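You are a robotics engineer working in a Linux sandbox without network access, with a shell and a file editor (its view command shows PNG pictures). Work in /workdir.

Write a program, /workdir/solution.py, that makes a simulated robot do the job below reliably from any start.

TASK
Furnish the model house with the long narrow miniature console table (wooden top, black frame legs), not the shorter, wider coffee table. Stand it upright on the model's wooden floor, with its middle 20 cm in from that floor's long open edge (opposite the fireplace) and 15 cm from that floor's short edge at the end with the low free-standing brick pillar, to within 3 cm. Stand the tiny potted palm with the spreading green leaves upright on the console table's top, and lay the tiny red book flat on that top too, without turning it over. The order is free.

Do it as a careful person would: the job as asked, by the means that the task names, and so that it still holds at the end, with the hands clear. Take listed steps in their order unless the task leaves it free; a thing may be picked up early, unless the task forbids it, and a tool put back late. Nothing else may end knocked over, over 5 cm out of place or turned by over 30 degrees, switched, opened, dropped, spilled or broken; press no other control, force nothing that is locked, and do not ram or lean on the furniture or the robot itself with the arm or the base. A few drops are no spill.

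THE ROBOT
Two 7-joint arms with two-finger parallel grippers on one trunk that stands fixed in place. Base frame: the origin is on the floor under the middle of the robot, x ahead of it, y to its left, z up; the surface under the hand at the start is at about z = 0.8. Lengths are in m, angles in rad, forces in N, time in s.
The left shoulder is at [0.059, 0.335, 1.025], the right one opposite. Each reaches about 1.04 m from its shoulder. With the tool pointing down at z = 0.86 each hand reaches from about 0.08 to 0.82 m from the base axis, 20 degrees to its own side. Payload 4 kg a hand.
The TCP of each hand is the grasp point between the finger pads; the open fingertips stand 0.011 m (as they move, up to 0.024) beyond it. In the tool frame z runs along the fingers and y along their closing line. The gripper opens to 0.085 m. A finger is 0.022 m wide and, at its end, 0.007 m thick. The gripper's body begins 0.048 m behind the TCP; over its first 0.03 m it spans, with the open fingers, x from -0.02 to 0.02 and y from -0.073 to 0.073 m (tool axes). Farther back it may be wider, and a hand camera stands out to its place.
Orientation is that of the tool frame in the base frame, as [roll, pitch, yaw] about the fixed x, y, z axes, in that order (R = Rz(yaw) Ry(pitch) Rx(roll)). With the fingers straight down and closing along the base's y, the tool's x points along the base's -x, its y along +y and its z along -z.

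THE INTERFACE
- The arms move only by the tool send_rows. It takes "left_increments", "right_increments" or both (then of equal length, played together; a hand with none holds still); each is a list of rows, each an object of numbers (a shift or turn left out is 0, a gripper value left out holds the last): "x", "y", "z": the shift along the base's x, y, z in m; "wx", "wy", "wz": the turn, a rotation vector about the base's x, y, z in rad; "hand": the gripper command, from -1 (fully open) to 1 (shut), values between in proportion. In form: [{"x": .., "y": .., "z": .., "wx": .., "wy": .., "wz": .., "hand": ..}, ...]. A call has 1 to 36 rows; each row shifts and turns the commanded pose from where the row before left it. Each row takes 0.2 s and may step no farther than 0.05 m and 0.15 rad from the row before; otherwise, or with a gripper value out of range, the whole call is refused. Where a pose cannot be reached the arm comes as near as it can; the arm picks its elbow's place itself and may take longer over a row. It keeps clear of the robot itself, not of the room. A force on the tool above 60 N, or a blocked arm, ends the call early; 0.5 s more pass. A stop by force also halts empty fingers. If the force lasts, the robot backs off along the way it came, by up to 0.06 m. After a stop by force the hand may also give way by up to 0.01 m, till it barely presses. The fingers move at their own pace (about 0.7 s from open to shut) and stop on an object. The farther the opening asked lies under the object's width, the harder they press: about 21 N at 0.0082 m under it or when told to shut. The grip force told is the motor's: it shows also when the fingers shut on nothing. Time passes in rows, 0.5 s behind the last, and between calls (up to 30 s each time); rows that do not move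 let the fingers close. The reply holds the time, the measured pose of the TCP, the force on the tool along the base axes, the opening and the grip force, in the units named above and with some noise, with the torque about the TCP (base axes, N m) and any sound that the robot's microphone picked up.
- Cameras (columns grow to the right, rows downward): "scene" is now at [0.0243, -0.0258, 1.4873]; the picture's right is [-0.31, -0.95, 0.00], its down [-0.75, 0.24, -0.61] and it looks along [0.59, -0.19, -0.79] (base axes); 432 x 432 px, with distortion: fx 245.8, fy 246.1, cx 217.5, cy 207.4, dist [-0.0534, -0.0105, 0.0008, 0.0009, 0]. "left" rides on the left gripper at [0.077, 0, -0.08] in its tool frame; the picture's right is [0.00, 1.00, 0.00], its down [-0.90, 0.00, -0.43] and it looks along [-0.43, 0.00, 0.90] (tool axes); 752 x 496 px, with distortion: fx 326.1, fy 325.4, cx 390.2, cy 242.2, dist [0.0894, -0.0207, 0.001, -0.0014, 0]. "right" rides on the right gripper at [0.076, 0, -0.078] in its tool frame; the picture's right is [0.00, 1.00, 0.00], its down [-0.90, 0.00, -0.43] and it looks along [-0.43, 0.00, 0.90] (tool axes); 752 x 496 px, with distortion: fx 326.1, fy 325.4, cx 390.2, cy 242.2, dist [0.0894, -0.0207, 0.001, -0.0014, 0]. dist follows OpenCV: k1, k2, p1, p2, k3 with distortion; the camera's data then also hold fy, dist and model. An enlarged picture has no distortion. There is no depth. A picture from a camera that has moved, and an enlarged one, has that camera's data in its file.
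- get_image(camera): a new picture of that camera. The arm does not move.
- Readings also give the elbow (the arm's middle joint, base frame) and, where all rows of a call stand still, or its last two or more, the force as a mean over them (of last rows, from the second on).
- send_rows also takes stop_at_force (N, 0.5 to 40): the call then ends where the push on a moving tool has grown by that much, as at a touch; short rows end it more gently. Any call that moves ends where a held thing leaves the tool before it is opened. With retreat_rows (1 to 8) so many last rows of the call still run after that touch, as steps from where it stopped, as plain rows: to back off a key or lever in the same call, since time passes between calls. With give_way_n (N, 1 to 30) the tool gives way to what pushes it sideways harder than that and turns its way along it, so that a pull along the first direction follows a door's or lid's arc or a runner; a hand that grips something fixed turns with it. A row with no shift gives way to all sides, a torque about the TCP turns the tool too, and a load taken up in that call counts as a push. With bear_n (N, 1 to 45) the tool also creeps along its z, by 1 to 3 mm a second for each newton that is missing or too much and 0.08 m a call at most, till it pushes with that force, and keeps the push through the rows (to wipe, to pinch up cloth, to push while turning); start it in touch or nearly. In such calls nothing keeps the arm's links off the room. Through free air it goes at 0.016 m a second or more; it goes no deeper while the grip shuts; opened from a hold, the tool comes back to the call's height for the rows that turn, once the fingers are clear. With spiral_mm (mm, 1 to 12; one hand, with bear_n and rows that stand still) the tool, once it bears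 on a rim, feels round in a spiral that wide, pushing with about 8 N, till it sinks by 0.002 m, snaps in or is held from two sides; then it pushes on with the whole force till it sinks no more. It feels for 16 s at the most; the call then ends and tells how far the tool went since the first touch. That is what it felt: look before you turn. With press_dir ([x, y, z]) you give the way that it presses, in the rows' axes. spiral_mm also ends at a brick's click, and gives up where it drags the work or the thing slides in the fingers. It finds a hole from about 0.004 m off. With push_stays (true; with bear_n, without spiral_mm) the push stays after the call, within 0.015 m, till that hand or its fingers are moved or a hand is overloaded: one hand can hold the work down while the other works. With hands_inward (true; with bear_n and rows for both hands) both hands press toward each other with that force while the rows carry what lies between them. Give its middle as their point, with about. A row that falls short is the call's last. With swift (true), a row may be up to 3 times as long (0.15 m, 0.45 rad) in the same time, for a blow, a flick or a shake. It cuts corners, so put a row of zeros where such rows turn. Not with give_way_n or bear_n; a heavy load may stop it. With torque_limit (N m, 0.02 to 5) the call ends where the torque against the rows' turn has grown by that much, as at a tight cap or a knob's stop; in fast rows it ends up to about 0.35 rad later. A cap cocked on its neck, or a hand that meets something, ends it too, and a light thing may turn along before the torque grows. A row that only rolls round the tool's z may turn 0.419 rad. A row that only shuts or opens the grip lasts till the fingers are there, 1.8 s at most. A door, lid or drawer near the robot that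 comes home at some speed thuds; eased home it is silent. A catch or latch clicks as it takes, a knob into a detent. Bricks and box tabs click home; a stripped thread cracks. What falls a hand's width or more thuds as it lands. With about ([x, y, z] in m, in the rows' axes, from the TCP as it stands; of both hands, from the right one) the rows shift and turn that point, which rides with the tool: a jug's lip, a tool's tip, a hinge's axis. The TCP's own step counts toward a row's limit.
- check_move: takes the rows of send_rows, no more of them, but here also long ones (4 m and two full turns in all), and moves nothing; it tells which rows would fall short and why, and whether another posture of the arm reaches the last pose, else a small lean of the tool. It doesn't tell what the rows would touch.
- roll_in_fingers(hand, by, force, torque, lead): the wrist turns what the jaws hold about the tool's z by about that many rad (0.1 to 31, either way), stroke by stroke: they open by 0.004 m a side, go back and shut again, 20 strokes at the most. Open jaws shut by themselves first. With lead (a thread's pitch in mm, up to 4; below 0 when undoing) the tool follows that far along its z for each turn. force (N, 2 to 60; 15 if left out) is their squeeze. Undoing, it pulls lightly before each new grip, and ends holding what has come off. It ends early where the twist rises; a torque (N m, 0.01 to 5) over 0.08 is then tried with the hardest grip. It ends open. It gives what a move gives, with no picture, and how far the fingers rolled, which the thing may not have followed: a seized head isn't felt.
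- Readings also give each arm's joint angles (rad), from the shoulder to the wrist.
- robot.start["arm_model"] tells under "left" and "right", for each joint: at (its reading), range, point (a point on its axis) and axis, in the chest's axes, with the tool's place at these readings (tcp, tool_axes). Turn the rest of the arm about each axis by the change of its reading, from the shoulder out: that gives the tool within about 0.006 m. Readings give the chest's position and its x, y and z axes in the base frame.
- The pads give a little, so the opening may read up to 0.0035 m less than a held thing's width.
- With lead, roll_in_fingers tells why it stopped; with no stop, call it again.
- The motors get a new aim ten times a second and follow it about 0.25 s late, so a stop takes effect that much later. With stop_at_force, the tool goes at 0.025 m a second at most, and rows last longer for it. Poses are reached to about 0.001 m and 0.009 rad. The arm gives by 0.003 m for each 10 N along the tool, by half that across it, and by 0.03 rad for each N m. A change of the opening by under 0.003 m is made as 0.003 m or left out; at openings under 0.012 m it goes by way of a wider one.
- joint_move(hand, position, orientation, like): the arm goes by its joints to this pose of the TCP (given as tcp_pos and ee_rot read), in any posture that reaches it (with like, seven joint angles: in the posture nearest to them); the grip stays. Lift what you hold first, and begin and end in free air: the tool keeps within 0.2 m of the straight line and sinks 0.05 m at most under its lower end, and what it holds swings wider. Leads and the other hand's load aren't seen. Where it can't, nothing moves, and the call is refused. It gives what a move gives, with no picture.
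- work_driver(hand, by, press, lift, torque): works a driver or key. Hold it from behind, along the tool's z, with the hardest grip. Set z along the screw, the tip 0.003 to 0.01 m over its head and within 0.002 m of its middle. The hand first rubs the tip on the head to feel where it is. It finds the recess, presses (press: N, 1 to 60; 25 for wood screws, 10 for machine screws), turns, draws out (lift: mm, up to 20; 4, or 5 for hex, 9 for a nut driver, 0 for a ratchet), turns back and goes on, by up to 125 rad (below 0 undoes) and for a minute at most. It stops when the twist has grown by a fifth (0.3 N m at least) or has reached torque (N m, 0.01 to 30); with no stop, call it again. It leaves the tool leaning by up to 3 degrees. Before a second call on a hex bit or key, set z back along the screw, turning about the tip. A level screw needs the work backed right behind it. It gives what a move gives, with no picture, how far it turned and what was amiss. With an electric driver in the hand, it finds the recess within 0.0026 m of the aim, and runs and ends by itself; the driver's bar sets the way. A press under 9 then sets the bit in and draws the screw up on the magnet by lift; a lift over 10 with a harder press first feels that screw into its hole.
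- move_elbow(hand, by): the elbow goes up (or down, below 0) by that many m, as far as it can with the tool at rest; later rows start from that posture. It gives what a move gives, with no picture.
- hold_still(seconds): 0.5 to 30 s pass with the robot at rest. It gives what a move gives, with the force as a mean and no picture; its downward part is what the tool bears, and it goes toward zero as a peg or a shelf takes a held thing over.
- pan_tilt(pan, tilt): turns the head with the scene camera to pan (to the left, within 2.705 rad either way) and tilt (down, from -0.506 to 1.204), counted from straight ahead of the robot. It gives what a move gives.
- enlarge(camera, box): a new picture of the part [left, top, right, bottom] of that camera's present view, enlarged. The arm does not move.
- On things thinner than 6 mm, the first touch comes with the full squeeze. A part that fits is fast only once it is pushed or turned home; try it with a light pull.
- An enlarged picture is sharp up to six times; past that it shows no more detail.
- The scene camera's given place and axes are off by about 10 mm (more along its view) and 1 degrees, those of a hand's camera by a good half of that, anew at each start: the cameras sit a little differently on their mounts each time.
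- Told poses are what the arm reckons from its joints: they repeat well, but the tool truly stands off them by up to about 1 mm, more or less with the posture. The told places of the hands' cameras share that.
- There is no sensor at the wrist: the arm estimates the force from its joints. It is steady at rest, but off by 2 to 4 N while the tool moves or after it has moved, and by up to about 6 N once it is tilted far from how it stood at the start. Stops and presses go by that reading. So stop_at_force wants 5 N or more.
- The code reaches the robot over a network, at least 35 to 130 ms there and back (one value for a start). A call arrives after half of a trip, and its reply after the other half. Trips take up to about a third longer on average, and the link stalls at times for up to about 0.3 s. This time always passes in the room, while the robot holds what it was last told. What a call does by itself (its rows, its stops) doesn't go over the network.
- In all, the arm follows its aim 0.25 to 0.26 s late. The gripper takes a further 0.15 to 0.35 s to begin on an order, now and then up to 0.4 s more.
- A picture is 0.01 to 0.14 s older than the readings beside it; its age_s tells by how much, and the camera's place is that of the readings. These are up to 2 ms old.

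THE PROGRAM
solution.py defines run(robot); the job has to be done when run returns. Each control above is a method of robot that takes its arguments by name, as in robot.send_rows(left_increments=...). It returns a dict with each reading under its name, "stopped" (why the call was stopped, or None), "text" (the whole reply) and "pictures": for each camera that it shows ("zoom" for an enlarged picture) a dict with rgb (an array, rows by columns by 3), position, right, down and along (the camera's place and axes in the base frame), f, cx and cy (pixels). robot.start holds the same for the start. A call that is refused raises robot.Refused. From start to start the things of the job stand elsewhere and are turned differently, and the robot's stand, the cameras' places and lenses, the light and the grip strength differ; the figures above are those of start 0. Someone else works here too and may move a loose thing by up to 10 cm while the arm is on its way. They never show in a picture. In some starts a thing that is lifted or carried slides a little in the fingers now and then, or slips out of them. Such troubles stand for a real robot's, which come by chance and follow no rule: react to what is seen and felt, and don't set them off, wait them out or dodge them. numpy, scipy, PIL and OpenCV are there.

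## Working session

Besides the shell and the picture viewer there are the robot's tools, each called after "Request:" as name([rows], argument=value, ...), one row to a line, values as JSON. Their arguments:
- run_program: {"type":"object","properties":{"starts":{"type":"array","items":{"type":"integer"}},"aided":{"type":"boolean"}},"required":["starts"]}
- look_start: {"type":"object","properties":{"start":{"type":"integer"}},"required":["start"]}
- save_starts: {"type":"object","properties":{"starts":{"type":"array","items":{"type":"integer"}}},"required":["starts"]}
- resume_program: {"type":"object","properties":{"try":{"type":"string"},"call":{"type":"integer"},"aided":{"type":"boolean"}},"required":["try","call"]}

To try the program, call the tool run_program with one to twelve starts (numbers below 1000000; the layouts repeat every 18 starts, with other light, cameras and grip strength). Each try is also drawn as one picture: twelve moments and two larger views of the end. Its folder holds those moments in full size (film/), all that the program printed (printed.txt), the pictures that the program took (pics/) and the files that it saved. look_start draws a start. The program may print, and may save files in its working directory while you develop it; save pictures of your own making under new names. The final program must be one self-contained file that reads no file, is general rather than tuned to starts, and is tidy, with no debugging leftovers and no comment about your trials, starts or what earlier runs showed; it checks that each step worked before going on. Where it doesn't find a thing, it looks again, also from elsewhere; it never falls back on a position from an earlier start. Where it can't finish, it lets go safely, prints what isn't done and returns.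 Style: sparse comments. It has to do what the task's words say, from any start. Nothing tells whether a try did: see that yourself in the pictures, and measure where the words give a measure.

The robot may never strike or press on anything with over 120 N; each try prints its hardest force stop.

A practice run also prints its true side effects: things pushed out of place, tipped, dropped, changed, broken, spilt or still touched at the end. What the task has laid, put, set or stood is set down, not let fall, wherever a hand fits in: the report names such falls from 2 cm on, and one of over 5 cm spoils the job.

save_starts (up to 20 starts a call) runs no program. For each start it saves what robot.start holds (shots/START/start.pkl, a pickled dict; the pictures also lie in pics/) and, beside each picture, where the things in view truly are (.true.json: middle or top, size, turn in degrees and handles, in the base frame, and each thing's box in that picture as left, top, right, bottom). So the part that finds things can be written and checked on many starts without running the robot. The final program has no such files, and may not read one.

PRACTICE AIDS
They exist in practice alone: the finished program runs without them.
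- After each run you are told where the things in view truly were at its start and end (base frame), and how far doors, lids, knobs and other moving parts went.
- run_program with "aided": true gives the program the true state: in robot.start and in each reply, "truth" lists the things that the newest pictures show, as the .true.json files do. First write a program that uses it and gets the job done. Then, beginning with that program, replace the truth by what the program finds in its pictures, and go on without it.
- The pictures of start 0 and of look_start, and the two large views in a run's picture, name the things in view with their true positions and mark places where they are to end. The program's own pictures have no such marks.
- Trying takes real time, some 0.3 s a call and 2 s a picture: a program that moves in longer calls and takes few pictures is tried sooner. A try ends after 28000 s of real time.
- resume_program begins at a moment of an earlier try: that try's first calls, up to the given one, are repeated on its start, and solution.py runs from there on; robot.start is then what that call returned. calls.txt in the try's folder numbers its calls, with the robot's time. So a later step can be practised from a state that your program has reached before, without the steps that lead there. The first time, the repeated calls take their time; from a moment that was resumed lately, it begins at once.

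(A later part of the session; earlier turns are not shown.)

```bash
cd /workdir; cat src/a_head.py src/b_vision.py src/c_find.py
```

```text
"""Furnish the model house: console table on its floor, red book and potted palm on the table's top."""
import contextlib
import itertools
from dataclasses import dataclass, replace

import cv2
import numpy as np
from scipy import ndimage, optimize, sparse, spatial
from scipy.sparse import csgraph
from scipy.spatial.transform import Rotation

TABLE, BOOK, PALM = "console table", "red book", "potted palm"
SIZE = {TABLE: np.array([0.122, 0.023, 0.037]),
        BOOK: np.array([0.016, 0.012, 0.0035]),
        PALM: np.array([0.021, 0.017, 0.021])}
HEADROOM = {TABLE: 0.014, BOOK: 0.008, PALM: 0.008}
FALLEN_PALM_SIZE = np.array([0.023, 0.021, 0.013])
GREY, WOOD, DARK = "grey", "wood", "dark"
FLOOR_THICKNESS, LEAF_HEIGHT, BAR = 0.012, 0.0172, 0.002
BENCH_GUESS = 0.8
TRIES = 30

# Places in the house are told as distances from the floor's long open edge and from its short edge.
GOAL, CLEARING, PARKING = np.array([[0.20, 0.15], [0.18, 0.055], [0.19, 0.025]])
WAY_OUT, TOPPLE = 1.2, 0.48
# The brickwork on the fireplace's side, too plain and too tall for the stereo: both ranges and the height.
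WALLS = [(0.268, 0.39, 0.008, 0.025, 0.055), (0.33, 0.39, 0.02, 0.09, 0.195), (0.365, 0.39, 0.09, 0.22, 0.055),
         (0.30, 0.39, 0.215, 0.45, 0.025), (0.322, 0.39, 0.225, 0.45, 0.125), (0.325, 0.39, 0.285, 0.40, 0.3)]

SHOULDER = np.array([0.059, 0.335, 1.025])
WRIST_TO_TCP, TCP_TO_TIPS, WRIST_REACH = 0.3095, 0.024, 0.727
FULL_OPENING = 0.085
CAMERA = np.array([0.077, 0, -0.08])
CAMERA_HEIGHT, TRAVEL_HEIGHT = 0.35, 0.25
UP = np.array([0, 0, 1.0])

# Camera x, y and the tool's heading and tilt.
SURVEY = [(0.53, 0.16, 1.4, 0.1), (0.60, 0.205, 1.4, 0.1), (0.53, 0.25, 1.4, 0.1), (0.60, 0.295, 1.4, 0.1),
          (0.53, 0.34, 1.4, 0.1), (0.62, 0.15, 0.0, 0.3), (0.60, 0.13, -1.4, 0.3), (0.53, 0.095, -1.4, 0.3),
          (0.60, 0.05, -1.4, 0.3), (0.64, -0.01, -1.4, 0.3), (0.60, -0.07, -1.4, 0.3), (0.53, 0.0, -1.4, 0.3),
          (0.52, -0.08, -1.4, 0.3), (0.45, -0.04, -1.4, 0.2), (0.38, -0.02, -1.4, 0.1), (0.44, 0.04, -1.4, 0.2),
          (0.37, 0.07, -1.4, 0.1), (0.45, 0.12, -1.4, 0.1), (0.40, 0.17, -1.4, 0.1)]


class Setback(Exception):
    """A step did not work out; the job goes on from a fresh look."""


def yawed(angle):
    return Rotation.from_euler("z", angle).as_matrix()


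def pitched(angle):
    return Rotation.from_euler("y", angle).as_matrix()


def tool_axes(angles):
    """Fingers down, camera toward the heading; a positive tilt leans the wrist away from the camera."""
    heading, tilt, roll = angles
    return Rotation.from_euler("ZYX", [heading, -tilt, roll]).as_matrix() * [1, -1, -1]


def wrap(angle, period=2 * np.pi):
    return (angle + period / 2) % period - period / 2


def azimuth(point):
    return np.arctan2(point[1] - SHOULDER[1], point[0] - SHOULDER[0])


def spare_reach(tcp, axes):
    return WRIST_REACH - np.linalg.norm(tcp - WRIST_TO_TCP * axes[:, 2] - SHOULDER, axis=-1)


def within_reach(tcp, angles):
    """The pose, drawn in toward the shoulder as far as need be."""
    while spare_reach(tcp, tool_axes(angles)) < 0.002:
        tcp = tcp - 0.002 * yawed(azimuth(tcp))[:, 0]
    return tcp, angles


def tool_angles(axes, point):
    """Inverse of tool_axes, with the heading inside the last joint's range at that point."""
    heading, pitch, roll = Rotation.from_matrix(axes * [1, -1, -1]).as_euler("ZYX")
    return np.array([azimuth(point) + wrap(heading - azimuth(point)), -pitch, roll])


class View:
    """An enlarged hand-camera picture with its pinhole camera."""

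    def __init__(self, picture, mount):
        self.rgb = np.ascontiguousarray(picture["rgb"])
        self.size = self.rgb.shape[1::-1]
        self.K = np.array([[picture["f"], 0, picture["cx"]], [0, picture["f"], picture["cy"]], [0, 0, 1.0]])
        axes = np.column_stack([picture[k] for k in ("right", "down", "along")])
        self.told = np.array(picture["position"], float), Rotation.from_matrix(axes).as_matrix()
        self.remount(mount)
        self.masks = {}

    def remount(self, mount):
        origin, axes = self.told
        self.origin = origin + axes @ mount[:3]
        self.axes = axes @ Rotation.from_rotvec(mount[3:]).as_matrix()

    def project(self, points):
        q = (np.asarray(points) - self.origin) @ self.axes @ self.K.T
        return q[..., :2] / np.maximum(q[..., 2:], 1e-4)

    def shows(self, points, margin=0):
        pixels = self.project(points)
        return ((pixels >= margin) & (pixels <= np.subtract(self.size, 1 + margin))).all(-1)

    def local_rays(self, pixels):
        rays = np.insert(np.asarray(pixels, float), 2, 1, axis=-1) @ np.linalg.inv(self.K).T
        return rays / np.linalg.norm(rays, axis=-1, keepdims=True)

    def rays(self, pixels):
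        return self.local_rays(pixels) @ self.axes.T

    def on_plane(self, pixels, z):
        rays = self.rays(pixels)
        return self.origin + rays * ((z - self.origin[2]) / rays[..., 2])[..., None]

    def homography(self, z):
        """Maps (x, y) on the level plane at z to pixels."""
        return self.K @ self.axes.T @ np.column_stack([[1, 0, 0], [0, 1, 0], [0, 0, z] - self.origin])

    def chroma(self):
        """Log ratios of red to green and of green to blue."""
        logs = np.log(cv2.GaussianBlur(self.rgb, (0, 0), 0.8).astype(np.float32) + 12)
        return logs[..., :2] - logs[..., 1:]

    def logs_at(self, points):
        """Log colours at a grid of points."""
        return np.log(cv2.remap(cv2.GaussianBlur(self.rgb, (0, 0), 1), np.float32(self.project(points)), None,
                                cv2.INTER_LINEAR, borderMode=cv2.BORDER_REPLICATE) + np.float32(25))

    def sort_colours(self, tint):
        """Marks crimson, leaf-green, blue-grey, brown and dark pixels, judged against the bench's tint."""
        red, yellow = np.moveaxis(self.chroma() - tint, -1, 0)
        light = cv2.GaussianBlur(self.rgb, (0, 0), 0.8).max(-1)
        self.masks = {BOOK: (red > 0.3) & (red - yellow > 0.48), PALM: (red < -0.17) & (yellow > 0.3),
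                      GREY: (red + yellow < -0.13) & (red > -0.3), WOOD: red > 0.17,
                      DARK: ndimage.minimum_filter(light, 5) < 0.55 * np.median(light)}

    def sees(self, colour, points):
        columns, rows = np.moveaxis(self.project(points).round().astype(int), -1, 0)
        return self.masks[colour][rows.clip(0, self.size[1] - 1), columns.clip(0, self.size[0] - 1)]


def meet(o1, d1, o2, d2):
    """Where pairs of rays come closest, and the signed gap between them."""
    normal = np.cross(d1, d2)
    squared = np.maximum((normal * normal).sum(-1), 1e-9)
    along = (np.cross(o2 - o1, d2) * normal).sum(-1) / squared
    return o1 + d1 * along[..., None], ((o2 - o1) * normal).sum(-1) / np.sqrt(squared)


def calibrate(views):
    """Finds how the camera really sits on the hand, from features seen in several views."""
    sift = cv2.SIFT_create(1200, contrastThreshold=0.015)
    features = []
    for view in views:
        keys, descriptors = sift.detectAndCompute(cv2.cvtColor(view.rgb, cv2.COLOR_RGB2GRAY), None)
        features.append((view.local_rays(np.array([k.pt for k in keys]) - 0.25), descriptors))
    pairs = np.array([(i, j, *features[i][0][a.queryIdx], *features[j][0][a.trainIdx])
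                      for i, j in itertools.combinations(range(len(views)), 2)
                      for a, b in cv2.BFMatcher().knnMatch(features[i][1], features[j][1], k=2)
                      if a.distance < 0.8 * b.distance])

    def triangulate(mount):
        for view in views:
            view.remount(mount)
        origins, axes = np.array([v.origin for v in views]), np.array([v.axes for v in views])
        i, j = pairs[:, :2].T.astype(int)
        return meet(origins[i], np.einsum("nab,nb->na", axes[i], pairs[:, 2:5]),
                    origins[j], np.einsum("nab,nb->na", axes[j], pairs[:, 5:]))

    mount, spread = np.zeros(6), np.repeat([0.005, 0.01], 3)
    points, gap = triangulate(mount)
    pairs = pairs[(abs(gap) < 0.025) & (abs(points[:, 2] - BENCH_GUESS - 0.07) < 0.13)]
    for scale in (0.003, 0.001, 0.0004):
        mount = optimize.least_squares(lambda m: np.r_[triangulate(m)[1] / scale, m / spread],
                                       mount, loss="cauchy", x_scale=spread).x
    points, gap = triangulate(mount)
    return mount, points[abs(gap) < 0.0006]


HALF = np.array([[0.5, 0, -0.25], [0, 0.5, -0.25], [0, 0, 1]])
SUM = np.ones((1, 3), np.float32)


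def detail(view):
    """Local contrast in brightness and colour at half size, and the pixels that lie on edges."""
    small = cv2.resize(view.rgb[:view.size[1] // 2 * 2], None, fx=0.5, fy=0.5, interpolation=cv2.INTER_AREA)
    logs = np.log(small.astype(np.float32) + 25)
    grey = logs.mean(-1, keepdims=True)
    logs = cv2.GaussianBlur(grey + 2.5 * (logs - grey), (0, 0), 0.6)
    dx, dy = (np.int16(cv2.Sobel(logs, -1, *order) * 125) for order in ((1, 0), (0, 1)))
    return logs - cv2.GaussianBlur(logs, (0, 0), 1.5), cv2.Canny(dx, dy, 20, 40, L2gradient=True) > 0


def sweep(view, others, details, bench):
    """Height of each edge pixel of the half-size view; NaN where the other views leave it in doubt."""
    far = view.origin[2] - bench + 0.008
    levels = view.origin[2] - 1 / np.linspace(1 / far, 1 / (far - 0.19), 130)
    own, edges = details[view]
    index = np.flatnonzero(edges)

    def window(image):
        return cv2.GaussianBlur(cv2.transform(image, SUM), (5, 5), 1.2).ravel()[index]

    energy = window(own * own) + 1e-4
    matches = np.empty((len(others), len(levels), len(index)), np.float32)
    for k, z in enumerate(levels):
        to_plane = np.linalg.inv(HALF @ view.homography(z))
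        for j, other in enumerate(others):
            warped = cv2.warpPerspective(details[other][0], HALF @ other.homography(z) @ to_plane, edges.shape[::-1],
                                         flags=cv2.INTER_LINEAR | cv2.WARP_INVERSE_MAP)
            matches[j, k] = 2 * window(own * warped) / (energy + window(warped * warped))
    scores = (matches.clip(0) ** 2).sum(0)
    best = scores.argmax(0).clip(1, len(levels) - 2)
    below, peak, above = (scores[best + d, np.arange(len(index))] for d in (-1, 0, 1))
    rival = np.where(abs(np.arange(len(levels))[:, None] - best) > 4, scores, 0).max(0)
    sure = (peak > 1.0) & (peak > rival + 0.2) & (peak >= np.maximum(below, above))
    shift = (above - below) / np.maximum(2 * (2 * peak - above - below), 1e-6)
    height = np.full(edges.shape, np.nan, np.float32)
    height.flat[index[sure]] = np.interp(best + shift, np.arange(len(levels)), levels)[sure]
    return height


class Scan:
    """Points on the edges that at least two views agree on, and those among them that are red or green."""

    def __init__(self, views, bench, tint):
        self.views, self.tint = views, tint
        details = {view: detail(view) for view in views}
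        middles = {view: view.on_plane(np.divide(view.size, 2), bench) for view in views}
        heights, clouds, marks = {}, [], {BOOK: [], PALM: []}
        for view in views:
            others = sorted((v for v in views if v is not view), key=lambda v: np.linalg.norm(
                np.r_[v.origin - view.origin, middles[v] - middles[view]]))
            heights[view] = height = sweep(view, others[:4], details, bench)
            rows, columns = np.nonzero(np.isfinite(height))
            clouds.append(view.on_plane(np.column_stack([columns, rows]) * 2 + 0.5, height[rows, columns]))
            view.sort_colours(tint)
            for name in marks:
                marks[name].append(ndimage.maximum_filter(view.masks[name], 4)[rows * 2 + 1, columns * 2 + 1])
        points = np.vstack(clouds)
        confirmed, seen_through = np.zeros((2, len(points)), int)
        for view, height in heights.items():
            shown = view.shows(points, 5)
            u, v = (view.project(points[shown]) / 2 - 0.25).round().astype(int).T
            below = points[shown, 2] - [height[v + dv, u + du] for dv in (-1, 0, 1) for du in (-1, 0, 1)]
            agrees = (abs(below) < 0.002).any(0)
            confirmed[shown] += agrees
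            seen_through[shown] += ~agrees & (below > 0.008).any(0)
        keep = (confirmed >= 2) & (confirmed > seen_through)
        keep[keep] = spatial.cKDTree(points[keep]).query(points[keep], [9], distance_upper_bound=0.004)[0][:, 0] < 1
        self.points = points[keep]
        self.coloured = {name: points[keep & np.concatenate(mark)] for name, mark in marks.items()}

    def showing(self, point, margin=15):
        return [view for view in self.views if view.shows(point, margin)] or self.views

    def share(self, colour, points):
        """For each point, the share of the views that see the colour there."""
        return np.mean([view.sees(colour, points) for view in self.showing(points.reshape(-1, 3).mean(0))], 0)

    def covers(self, points):
        return sum(view.shows(points, 12) for view in self.views) >= min(4, len(self.views))


@dataclass
class Thing:
    """A box, told by the middle of its underside; a fallen thing is one that has the wrong side up."""
    name: str
    foot: np.ndarray
    axes: np.ndarray
    size: np.ndarray
    fallen: bool = False
    points: np.ndarray = None

    @property
    def yaw(self):
        return np.arctan2(self.axes[1, 0], self.axes[0, 0])

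    @property
    def place(self):
        """The point under its middle, at the level of its lowest corner."""
        return self.at([0, 0, self.size[2] / 2]) - abs(self.axes[2]) @ self.size / 2 * UP

    @property
    def on_edge(self):
        return self.name == BOOK and self.size[2] > self.size[0]

    @property
    def on_crown(self):
        return self.name == PALM and self.fallen and self.size[2] == SIZE[PALM][2]

    def at(self, local):
        return self.foot + np.asarray(local) @ self.axes.T

    def local(self, points):
        return (points - self.foot) @ self.axes

    def top(self, share):
        """A grid of points on that share of its upper face."""
        return self.at(np.stack([*share / 2 * np.mgrid[-1:1:25j, -1:1:17j], np.ones((25, 17))], -1) * self.size)

    def contains(self, points, margin):
        local = self.local(points)
        return (outline_distance(local, self.size) < margin) & (local[..., 2] < self.size[2] + margin)


def outline_distance(local, size):
    return (abs(local[..., :2]) - size[:2] / 2).max(-1)


class Grid:
    """Square cells over a patch of the bench; rows run along x and columns along y."""

    def __init__(self, points, cell, border=0.0):
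        self.cell, self.low = cell, np.min(points, 0)[:2] - border
        self.shape = tuple(self.index(np.max(points, 0)[:2] + border) + 1)

    def index(self, points):
        return np.round((np.asarray(points)[..., :2] - self.low) / self.cell).astype(int)

    def place(self, index):
        return self.low + np.asarray(index) * self.cell

    def cells(self):
        return self.place(np.stack(np.indices(self.shape), -1))
< truncated lines 335-447 >
def upright_tables(scan, floor):
    """Long narrow wooden tops at the table's height over the bench or the floor, each with its score."""
    size = SIZE[TABLE]

    def outline(yaw):
        distance = outline_distance(grid.kernel_cells(0.075, yaw), size)
        rim, around = abs(distance + 0.0005) < 0.001, abs(distance - 0.007) < 0.002
        return [rim / rim.sum() - 0.7 * around / around.sum()]

    for ground in floor.corner[2] - np.array([FLOOR_THICKNESS, 0]):
        level = rest = scan.points[abs(scan.points[:, 2] - ground - size[2]) < 0.003]
        for _ in range(3):
            if len(rest) < 100:
                break
            grid = Grid(rest, 0.002, 0.03)
            score, place, yaw = grid.best_match([grid.marks(rest)], outline, np.radians(np.arange(0, 180, 2)))
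            guess = Thing(TABLE, np.r_[place, ground], yawed(yaw), size)
            rest = rest[~guess.contains(rest, 0.006)]
            if score > 0.3 and scan.share(WOOD, guess.top(0.7)).mean() > 0.5:
                guess.foot[2] = np.median(level[guess.contains(level, 0.004), 2]) - size[2]
                clarity, table = fit_top(scan.showing(guess.at(size[2] * UP))[:6], level, guess)
                if clarity - min(clutter(table, level), 0.1) > 0.54:
                    yield score + clarity, table


def table_wires():
    """Points along the rim of the top and along the bars of the frame, and which of them are on bars."""
    x, y, z = SIZE[TABLE] * [0.5, 0.5, 1] - [0.001, 0.0007, 0.0003]
    under, wires = z - 0.004, []
    for side in (-1, 1):
        leg = [[side * x, y, under], [side * x, y, 0.001], [side * x, -y, 0.001], [side * x, -y, under]]
        wires += [np.linspace(a, b, 8) for a, b in zip(leg, leg[1:])]
        wires += [np.linspace([-x, side * y, under], [x, side * y, under], 13),
                  np.linspace([-x, side * y, z], [x, side * y, z], 25),
                  np.linspace([side * x, -y, z], [side * x, y, z], 6)]
    wires = np.vstack(wires)
    return wires, wires[:, 2] < z - 0.001


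WIRES, ON_BAR = table_wires()


def wires_in_sight(view, table):
    """Which of the wire points the table's top does not hide."""
    eye = table.local(view.origin)
    share = (table.size[2] - 0.0015 - WIRES[:, 2]) / (eye[2] - WIRES[:, 2])
    beside = outline_distance(WIRES + share[:, None] * (eye - WIRES), table.size) > 0
    return (~ON_BAR | beside | (share < 0)) & view.shows(table.at(WIRES))


def table_guesses(points, bench):
    """Poses that lay a long edge of the top on a line of points, the best backed first."""
    low, cell = points.min(0) - 0.01, 0.002
    filled = np.zeros(np.int32((points.max(0) + 0.01 - low) / cell), bool)
    filled[tuple(np.int32((points - low) / cell).T)] = True
    filled = ndimage.maximum_filter(filled, 3)

    def backed(places):
        return filled[tuple(np.moveaxis(np.int32((places - low) / cell).clip(0, np.subtract(filled.shape, 1)), -1, 0))]

    ends = points[np.unique(np.round(points / 0.004), axis=0, return_index=True)[1]]
    a, b = ends[spatial.cKDTree(ends).query_pairs(0.124, output_type="ndarray").T]
    lines = np.flatnonzero((np.linalg.norm(b - a, axis=1) > 0.112) & (abs(b - a)[:, 2] < 0.045))
    lines = lines[backed(np.linspace(a[lines], b[lines], 17)).mean(0) > 0.75] if len(lines) else lines
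    if not len(lines):
        return []
    middles, runs = (a + b)[lines] / 2, (b - a)[lines]
    distinct = np.unique(np.round(np.hstack([middles / 0.003, runs / 0.01])), axis=0, return_index=True)[1]
    middles, (x, y, z) = middles[distinct], runs[distinct].T
    level = Rotation.from_euler("ZY", np.column_stack([np.arctan2(y, x), -np.arctan2(z, np.hypot(x, y))])).as_matrix()
    guesses = []
    for roll, side in itertools.product(np.radians(np.arange(0, 360, 10)), (-1, 1)):
        axes = level @ Rotation.from_euler("x", roll).as_matrix()
        feet = middles - axes @ [0, side * 0.011, 0.0355]
        wires = feet[:, None] + WIRES @ axes.transpose(0, 2, 1)
        scores = backed(wires).mean(1) * (wires[..., 2].min(1) > bench - 0.005)
        guesses += [(scores[k], Thing(TABLE, feet[k], axes[k], SIZE[TABLE])) for k in np.argsort(-scores)[:3]]
    return [table for _, table in sorted(guesses, key=lambda guess: -guess[0])[:60]]


def fit_table(scan, tree, raised, table):
    """Draws the wires onto the scan's points, and scores the fit by points, colours and free outline."""
    views = [view for view in scan.views if view.shows(table.at(WIRES)).mean() > 0.8]
    if len(views) < 2:
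        return 0, table
    for reach in np.linspace(0.005, 0.002, 15):
        sight = np.array([wires_in_sight(view, table) for view in views])
        seen = sight.mean(0) > 0.6
        distances, nearest = tree.query(table.at(WIRES))
        backed = seen & (distances < reach)
        if backed.sum() < 30:
            return 0, table
        wires, points = WIRES[backed], scan.points[nearest[backed]]
        axes = Rotation.align_vectors(points - points.mean(0), wires - wires.mean(0))[0].as_matrix()
        table = replace(table, foot=points.mean(0) - axes @ wires.mean(0), axes=axes, fallen=axes[2, 2] < 0.94)
    # Low wires count for less, since things that stand near often hide them.
    weights = np.where(table.at(WIRES)[:, 2] > table.place[2] + 0.018, 1, 0.4)
    pale = np.mean(sight & ~np.array([view.sees(DARK, table.at(WIRES)) for view in views]), 0)
    pale_bars = np.average(pale, weights=weights * ON_BAR) * sight[:, ON_BAR].mean()
    pale_top = np.mean([~view.sees(DARK, table.top(0.7)) & ~view.sees(WOOD, table.top(0.7)) for view in views])
    return np.average(backed, weights=weights * seen) - pale_bars - pale_top - clutter(table, raised), table


def find_tipped_table(scan, floor):
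    """The table in any pose, by its wire frame."""
    bench = floor.corner[2] - FLOOR_THICKNESS
    rise = scan.points[:, 2] - floor.ground_at(scan.points, 0.002)
    raised = scan.points[(rise > 0.003) & (rise < 0.075)]
    if len(raised) < 100:
        return None
    tree = spatial.cKDTree(scan.points)
    fits = [fit_table(scan, tree, raised, guess) for guess in table_guesses(raised, bench)]
    fits = [(score, table) for score, table in fits if score > 0.45 and -0.005 < table.place[2] - bench < 0.04]
    return max(fits, key=lambda fit: fit[0])[1] if fits else None


def find_table(scan, floor):
    """A faint top counts only if the table is not seen in some other pose."""
    score, table = max(upright_tables(scan, floor), key=lambda found: found[0], default=(0, None))
    return table if score > 1.25 else find_tipped_table(scan, floor) or table


def book_in(view, top):
    """Middle and yaw of a red cover of the book's size close to the given point."""
    for contour in cv2.findContours(np.uint8(view.masks[BOOK]), cv2.RETR_EXTERNAL, cv2.CHAIN_APPROX_NONE)[0]:
        middle, sides, angle = cv2.minAreaRect(np.float32(view.on_plane(contour[:, 0], top[2])[:, :2] * 1000))
        middle, misfit = np.divide(middle, 1000), np.sort(sides)[::-1] / 1000 - SIZE[BOOK][:2]
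        if np.linalg.norm(middle - top[:2]) < 0.006 and (abs(misfit - 0.0005) < 0.0025).all():
            return np.r_[middle, np.radians(angle + 90 * (sides[1] > sides[0]))]
    return None


def title_shows(view, point):
    """Whether the red cover at that point has gaps in its red."""
    patches = ndimage.label(ndimage.binary_fill_holes(view.masks[BOOK]))[0]
    column, row = view.project(point).round().astype(int).clip(0, np.subtract(view.size, 1))
    return patches[row, column] > 0 and view.masks[BOOK][patches == patches[row, column]].mean() < 0.98


def find_flat_book(scan):
    """The red book on one of its covers; it counts as fallen if its title does not show."""
    for points in clusters(scan.coloured[BOOK]):
        middle, size = extent(points)
        if not 0.009 < size[:2].min() <= size[:2].max() < 0.024:
            continue
        top = np.r_[middle[:2], np.percentile(points[:, 2], 70)]
        fits = np.array([fit for fit in (book_in(view, top) for view in scan.showing(top)) if fit is not None])
        if len(fits) >= 2:
            yaw = fits[0, 2] + np.median(wrap(fits[:, 2] - fits[0, 2], np.pi))
            book = Thing(BOOK, np.r_[np.median(fits[:, :2], 0), top[2] - SIZE[BOOK][2]], yawed(yaw), SIZE[BOOK])
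            plain = [view.sees(BOOK, book.top(0.7)).mean() > 0.93 for view in scan.showing(top)]
            return replace(book, fallen=np.mean(plain) > 0.4)
    return None


def find_standing_book(scan, floor):
    """The book on an end or an edge, by the strip of pages or spine on top; x is square to its covers."""
    found = []
    for red, size in itertools.product(clusters(scan.coloured[BOOK], least=10), SIZE[BOOK][[[2, 1, 0], [2, 0, 1]]]):
        top = red[np.argsort(red[:, 2])[int(0.8 * len(red))]]
        if min(abs(top[2] - size[2] - floor.ground_at(top) - base) for base in (0, SIZE[TABLE][2])) > 0.003:
            continue
        grid = Grid([top], 0.0005, 0.022)

        def strip(yaw):
            distance = outline_distance(grid.kernel_cells(0.012, yaw), size)
            inside, around = distance < -0.0004, abs(distance - 0.0013) < 0.0006
            return [inside / inside.sum() - around / around.sum()]

        for colour in (GREY, BOOK):
            image = scan.share(colour, np.insert(grid.cells(), 2, top[2], -1))
            score, place, yaw = grid.best_match([image], strip, np.radians(np.arange(0, 180, 4)))
            if score > 0.7 and np.linalg.norm(place - top[:2]) < 0.011:
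                found.append((score, Thing(BOOK, np.r_[place, top[2] - size[2]], yawed(yaw), size, True)))
    return max(found, key=lambda f: f[0])[1] if found else None


def pot_scores(grid, grey):
    """How much each cell looks like the middle of a grey patch of the pot's size."""
    radius = np.linalg.norm(grid.kernel_cells(0.008, 0), axis=-1)
    disc, ring = radius < 0.0035, abs(radius - 0.007) < 0.001
    return ndimage.convolve(grey, disc / disc.sum() - 0.7 * ring / ring.sum())


def standing_palm(leaves, ground, fallen=False):
    axes = yawed(max(np.arange(0, np.pi, 0.05), key=lambda a: extent(leaves @ yawed(a)[:, 0])[1]))
    return Thing(PALM, np.r_[(axes @ extent(leaves @ axes)[0])[:2], ground], axes, SIZE[PALM], fallen, leaves)


def upturned_palm(scan, leaves):
    """The palm on its crown, if the pot's base shows high above the leaves."""
    middle = extent(leaves)[0]
    top = np.percentile(scan.points[np.linalg.norm(scan.points - middle, axis=1) < 0.018, 2], 95)
    grid = Grid([middle], 0.0005, 0.018)
    cells = np.insert(grid.cells(), 2, top, -1)
    green = cells[scan.share(PALM, cells - 0.016 * UP) > 0.4] - 0.016 * UP
    high = 0.012 < top - np.percentile(leaves[:, 2], 10) < 0.022
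    if high and len(green) > 100 and pot_scores(grid, scan.share(GREY, cells)).max() > 0.75:
        return standing_palm(green, top - SIZE[PALM][2], fallen=True)
    return None


def fallen_palm(scan, leaves, top, ground):
    """The palm on its side, with x toward its crown, if its pot shows beside the leaves rather than under them."""
    crown, size = extent(leaves)[0][:2], FALLEN_PALM_SIZE
    top = max(top, ground + size[2] - 0.001)
    grid = Grid([crown], 0.0005, 0.028)
    cells = grid.cells()
    grey = scan.share(GREY, np.insert(cells, 2, top - 0.007, -1))
    distance = np.linalg.norm(cells - crown, axis=-1)
    scores = pot_scores(grid, grey) * (abs(distance - 0.0115) < 0.0055)
    if scores.max() < 0.45 or grey[distance < 0.004].mean() > 0.1:
        return None
    pot = grid.place(np.unravel_index(scores.argmax(), scores.shape))
    pot = np.average(cells, (0, 1), (grey * (np.linalg.norm(cells - pot, axis=-1) < 0.0065))[..., None] * [1, 1])
    green = cells[(scan.share(PALM, np.insert(cells, 2, top - 0.005, -1)) > 0.4) & (distance < 0.016)]
    green = np.vstack([green, leaves[:, :2]])
    axes = yawed(np.arctan2(*(crown - pot)[::-1]))[:2, :2]
    axes = yawed(np.arctan2(*(axes @ [0.0125, extent((green - pot) @ axes[:, 1])[0]])[::-1]))
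    return Thing(PALM, np.r_[pot, top - size[2]] + 0.0075 * axes[:, 0], axes, size, True, leaves)


def find_palm(scan, floor):
    for leaves in clusters(scan.coloured[PALM], 0.008):
        middle, size = extent(leaves)
        if 0.011 < size[:2].max() < 0.027 and middle[2] < floor.corner[2] + 0.073:
            top = np.percentile(leaves[:, 2], 95)
            return (upturned_palm(scan, leaves) or fallen_palm(scan, leaves, top, floor.ground_at(middle, -0.005))
                    or standing_palm(leaves, top - LEAF_HEIGHT))
    return None


def table_offset(view, table, ahead, left):
    """How far the top lies to the left of where it was seen, judged by the half toward the camera."""
    length, width, height = table.size
    along, across = np.mgrid[0.01:length / 2 + 0.015:0.0005, -0.03:0.0301:0.0005]
    points = table.at(height * UP) + along[..., None] * ahead + across[..., None] * left
    top = view.logs_at(points)
    sides = np.linalg.norm(np.gradient(top[along[:, 0] < length / 2 - 0.005].mean(0), axis=0), axis=1)
    ends = np.linalg.norm(np.gradient(top[:, abs(across[0]) < 0.008].mean(1), axis=0), axis=1)
    sides, apart = ndimage.maximum_filter(sides, 3), round(width / 0.0005)
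    pairs = np.minimum(sides[:-apart], sides[apart:])
    offset = across[0, pairs.argmax()] + width / 2
    at_end = abs(along[:, 0] - length / 2) < 0.007
    end_missing = ends[at_end].max() < 0.025 and view.shows(points[at_end, points.shape[1] // 2]).all()
    wooden = view.sees(WOOD, points[(along < length / 2) & (abs(across - offset) < width / 2)]).mean() > 0.6
    return offset if wooden and not end_missing and abs(offset) < 0.005 and pairs.max() > 0.025 else None


def offset_in_close_up(view, thing, left):
    """How far the thing lies toward the hand's left of where it was seen; None if it is not there any more."""
    if thing.name == TABLE and thing.fallen:
        bars = thing.at(WIRES[ON_BAR & wires_in_sight(view, thing)])
        shifts = np.mgrid[-2:3, -2:3, 0:1].reshape(3, -1).T * 0.001
        return 0.0 if len(bars) > 15 and view.sees(DARK, bars + shifts[:, None]).mean(1).max() > 0.55 else None
    if thing.name == TABLE:
        return table_offset(view, thing, np.cross(left, thing.axes[:, 2]), left)
    if thing.on_edge:
        return 0.0 if view.sees(BOOK, thing.at(np.linspace(0, thing.size[2], 20)[:, None] * UP)).mean() > 0.4 else None
    if thing.name == BOOK:
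        fit = book_in(view, thing.at(thing.size[2] * UP))
        if fit is None or abs(wrap(fit[2] - thing.yaw, np.pi)) > 0.2:
            return None
        return (fit[:2] - thing.foot[:2]) @ left[:2]
    middle = thing.points.mean(0)
    leaves = view.on_plane(np.argwhere(view.masks[PALM])[:, ::-1], middle[2])
    leaves = leaves[np.linalg.norm(leaves - middle, axis=1) < 0.018]
    if len(leaves) < 200 or np.linalg.norm(leaves.mean(0) - middle) > 0.006:
        return None
    return extent(leaves @ left, 0.3)[0] - extent(thing.points @ left)[0]
```

```bash
cd /workdir; sed -n 165,190p src/b_vision.py; sed -n 1,110p src/c_find.py
```

```text
        confirmed, seen_through = np.zeros((2, len(points)), int)
        for view, height in heights.items():
            shown = view.shows(points, 5)
            u, v = (view.project(points[shown]) / 2 - 0.25).round().astype(int).T
            below = points[shown, 2] - [height[v + dv, u + du] for dv in (-1, 0, 1) for du in (-1, 0, 1)]
            agrees = (abs(below) < 0.002).any(0)
            confirmed[shown] += agrees
            seen_through[shown] += ~agrees & (below > 0.008).any(0)
        keep = (confirmed >= 2) & (confirmed > seen_through)
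        keep[keep] = spatial.cKDTree(points[keep]).query(points[keep], [9], distance_upper_bound=0.004)[0][:, 0] < 1
        self.points = points[keep]
        self.coloured = {name: points[keep & np.concatenate(mark)] for name, mark in marks.items()}

    def showing(self, point, margin=15):
        return [view for view in self.views if view.shows(point, margin)] or self.views

    def share(self, colour, points):
        """For each point, the share of the views that see the colour there."""
        return np.mean([view.sees(colour, points) for view in self.showing(points.reshape(-1, 3).mean(0))], 0)

    def covers(self, points):
        return sum(view.shows(points, 12) for view in self.views) >= min(4, len(self.views))


@dataclass
class Thing:
    """A box, told by the middle of its underside; a fallen thing is one that has the wrong side up."""
    name: str
    foot: np.ndarray
    axes: np.ndarray
    size: np.ndarray
    fallen: bool = False
    points: np.ndarray = None

    @property
    def yaw(self):
        return np.arctan2(self.axes[1, 0], self.axes[0, 0])

    @property
    def place(self):
        """The point under its middle, at the level of its lowest corner."""
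        return self.at([0, 0, self.size[2] / 2]) - abs(self.axes[2]) @ self.size / 2 * UP

    @property
    def on_edge(self):
        return self.name == BOOK and self.size[2] > self.size[0]

    @property
    def on_crown(self):
        return self.name == PALM and self.fallen and self.size[2] == SIZE[PALM][2]

    def at(self, local):
        return self.foot + np.asarray(local) @ self.axes.T

    def local(self, points):
        return (points - self.foot) @ self.axes

    def top(self, share):
        """A grid of points on that share of its upper face."""
        return self.at(np.stack([*share / 2 * np.mgrid[-1:1:25j, -1:1:17j], np.ones((25, 17))], -1) * self.size)

    def contains(self, points, margin):
        local = self.local(points)
        return (outline_distance(local, self.size) < margin) & (local[..., 2] < self.size[2] + margin)


def outline_distance(local, size):
    return (abs(local[..., :2]) - size[:2] / 2).max(-1)


class Grid:
    """Square cells over a patch of the bench; rows run along x and columns along y."""

    def __init__(self, points, cell, border=0.0):
        self.cell, self.low = cell, np.min(points, 0)[:2] - border
        self.shape = tuple(self.index(np.max(points, 0)[:2] + border) + 1)

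    def index(self, points):
        return np.round((np.asarray(points)[..., :2] - self.low) / self.cell).astype(int)

    def place(self, index):
        return self.low + np.asarray(index) * self.cell

    def cells(self):
        return self.place(np.stack(np.indices(self.shape), -1))

    def kernel_cells(self, radius, yaw):
        count = int(radius / self.cell)
        cells = np.stack(np.mgrid[-count:count + 1, -count:count + 1], -1) * self.cell
        return cells @ yawed(yaw)[:2, :2]

    def marks(self, points):
        marked = np.zeros(self.shape, np.uint8)
        marked[tuple(self.index(points).T)] = 1
        return cv2.dilate(marked, np.ones((3, 3)))

    def best_match(self, images, kernels_at, yaws):
        """Score, place and yaw at which the kernels fit the images best."""
        best = (-np.inf,)
        for yaw in yaws:
            scores = sum(cv2.filter2D(np.float32(image), -1, np.float32(kernel), borderType=cv2.BORDER_CONSTANT)
                         for image, kernel in zip(images, kernels_at(yaw)))
            if scores.max() > best[0]:
                best = scores.max(), self.place(np.unravel_index(scores.argmax(), scores.shape)), yaw
        return best


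def clusters(points, gap=0.004, least=20):
    if len(points) < least:
        return []
    pairs = spatial.cKDTree(points).query_pairs(gap, output_type="ndarray")
    links = sparse.coo_matrix((np.ones(len(pairs)), pairs.T), shape=(len(points),) * 2)
    labels = csgraph.connected_components(links, directed=False)[1]
    counts = np.bincount(labels)
    return [points[labels == k] for k in np.argsort(-counts) if counts[k] >= least]


def extent(values, trim=1):
    """Middle and size of the values' range, without the outermost few."""
    low, high = np.percentile(values, [trim, 100 - trim], axis=0)
    return (low + high) / 2, high - low


@dataclass
class Floor:
    """The model's floor; from the corner by the low pillar it lies toward -x and -y of its own axes."""
    corner: np.ndarray
    yaw: float

    def inset(self, points):
        return (self.corner - points) @ yawed(self.yaw)[:, :2]
```

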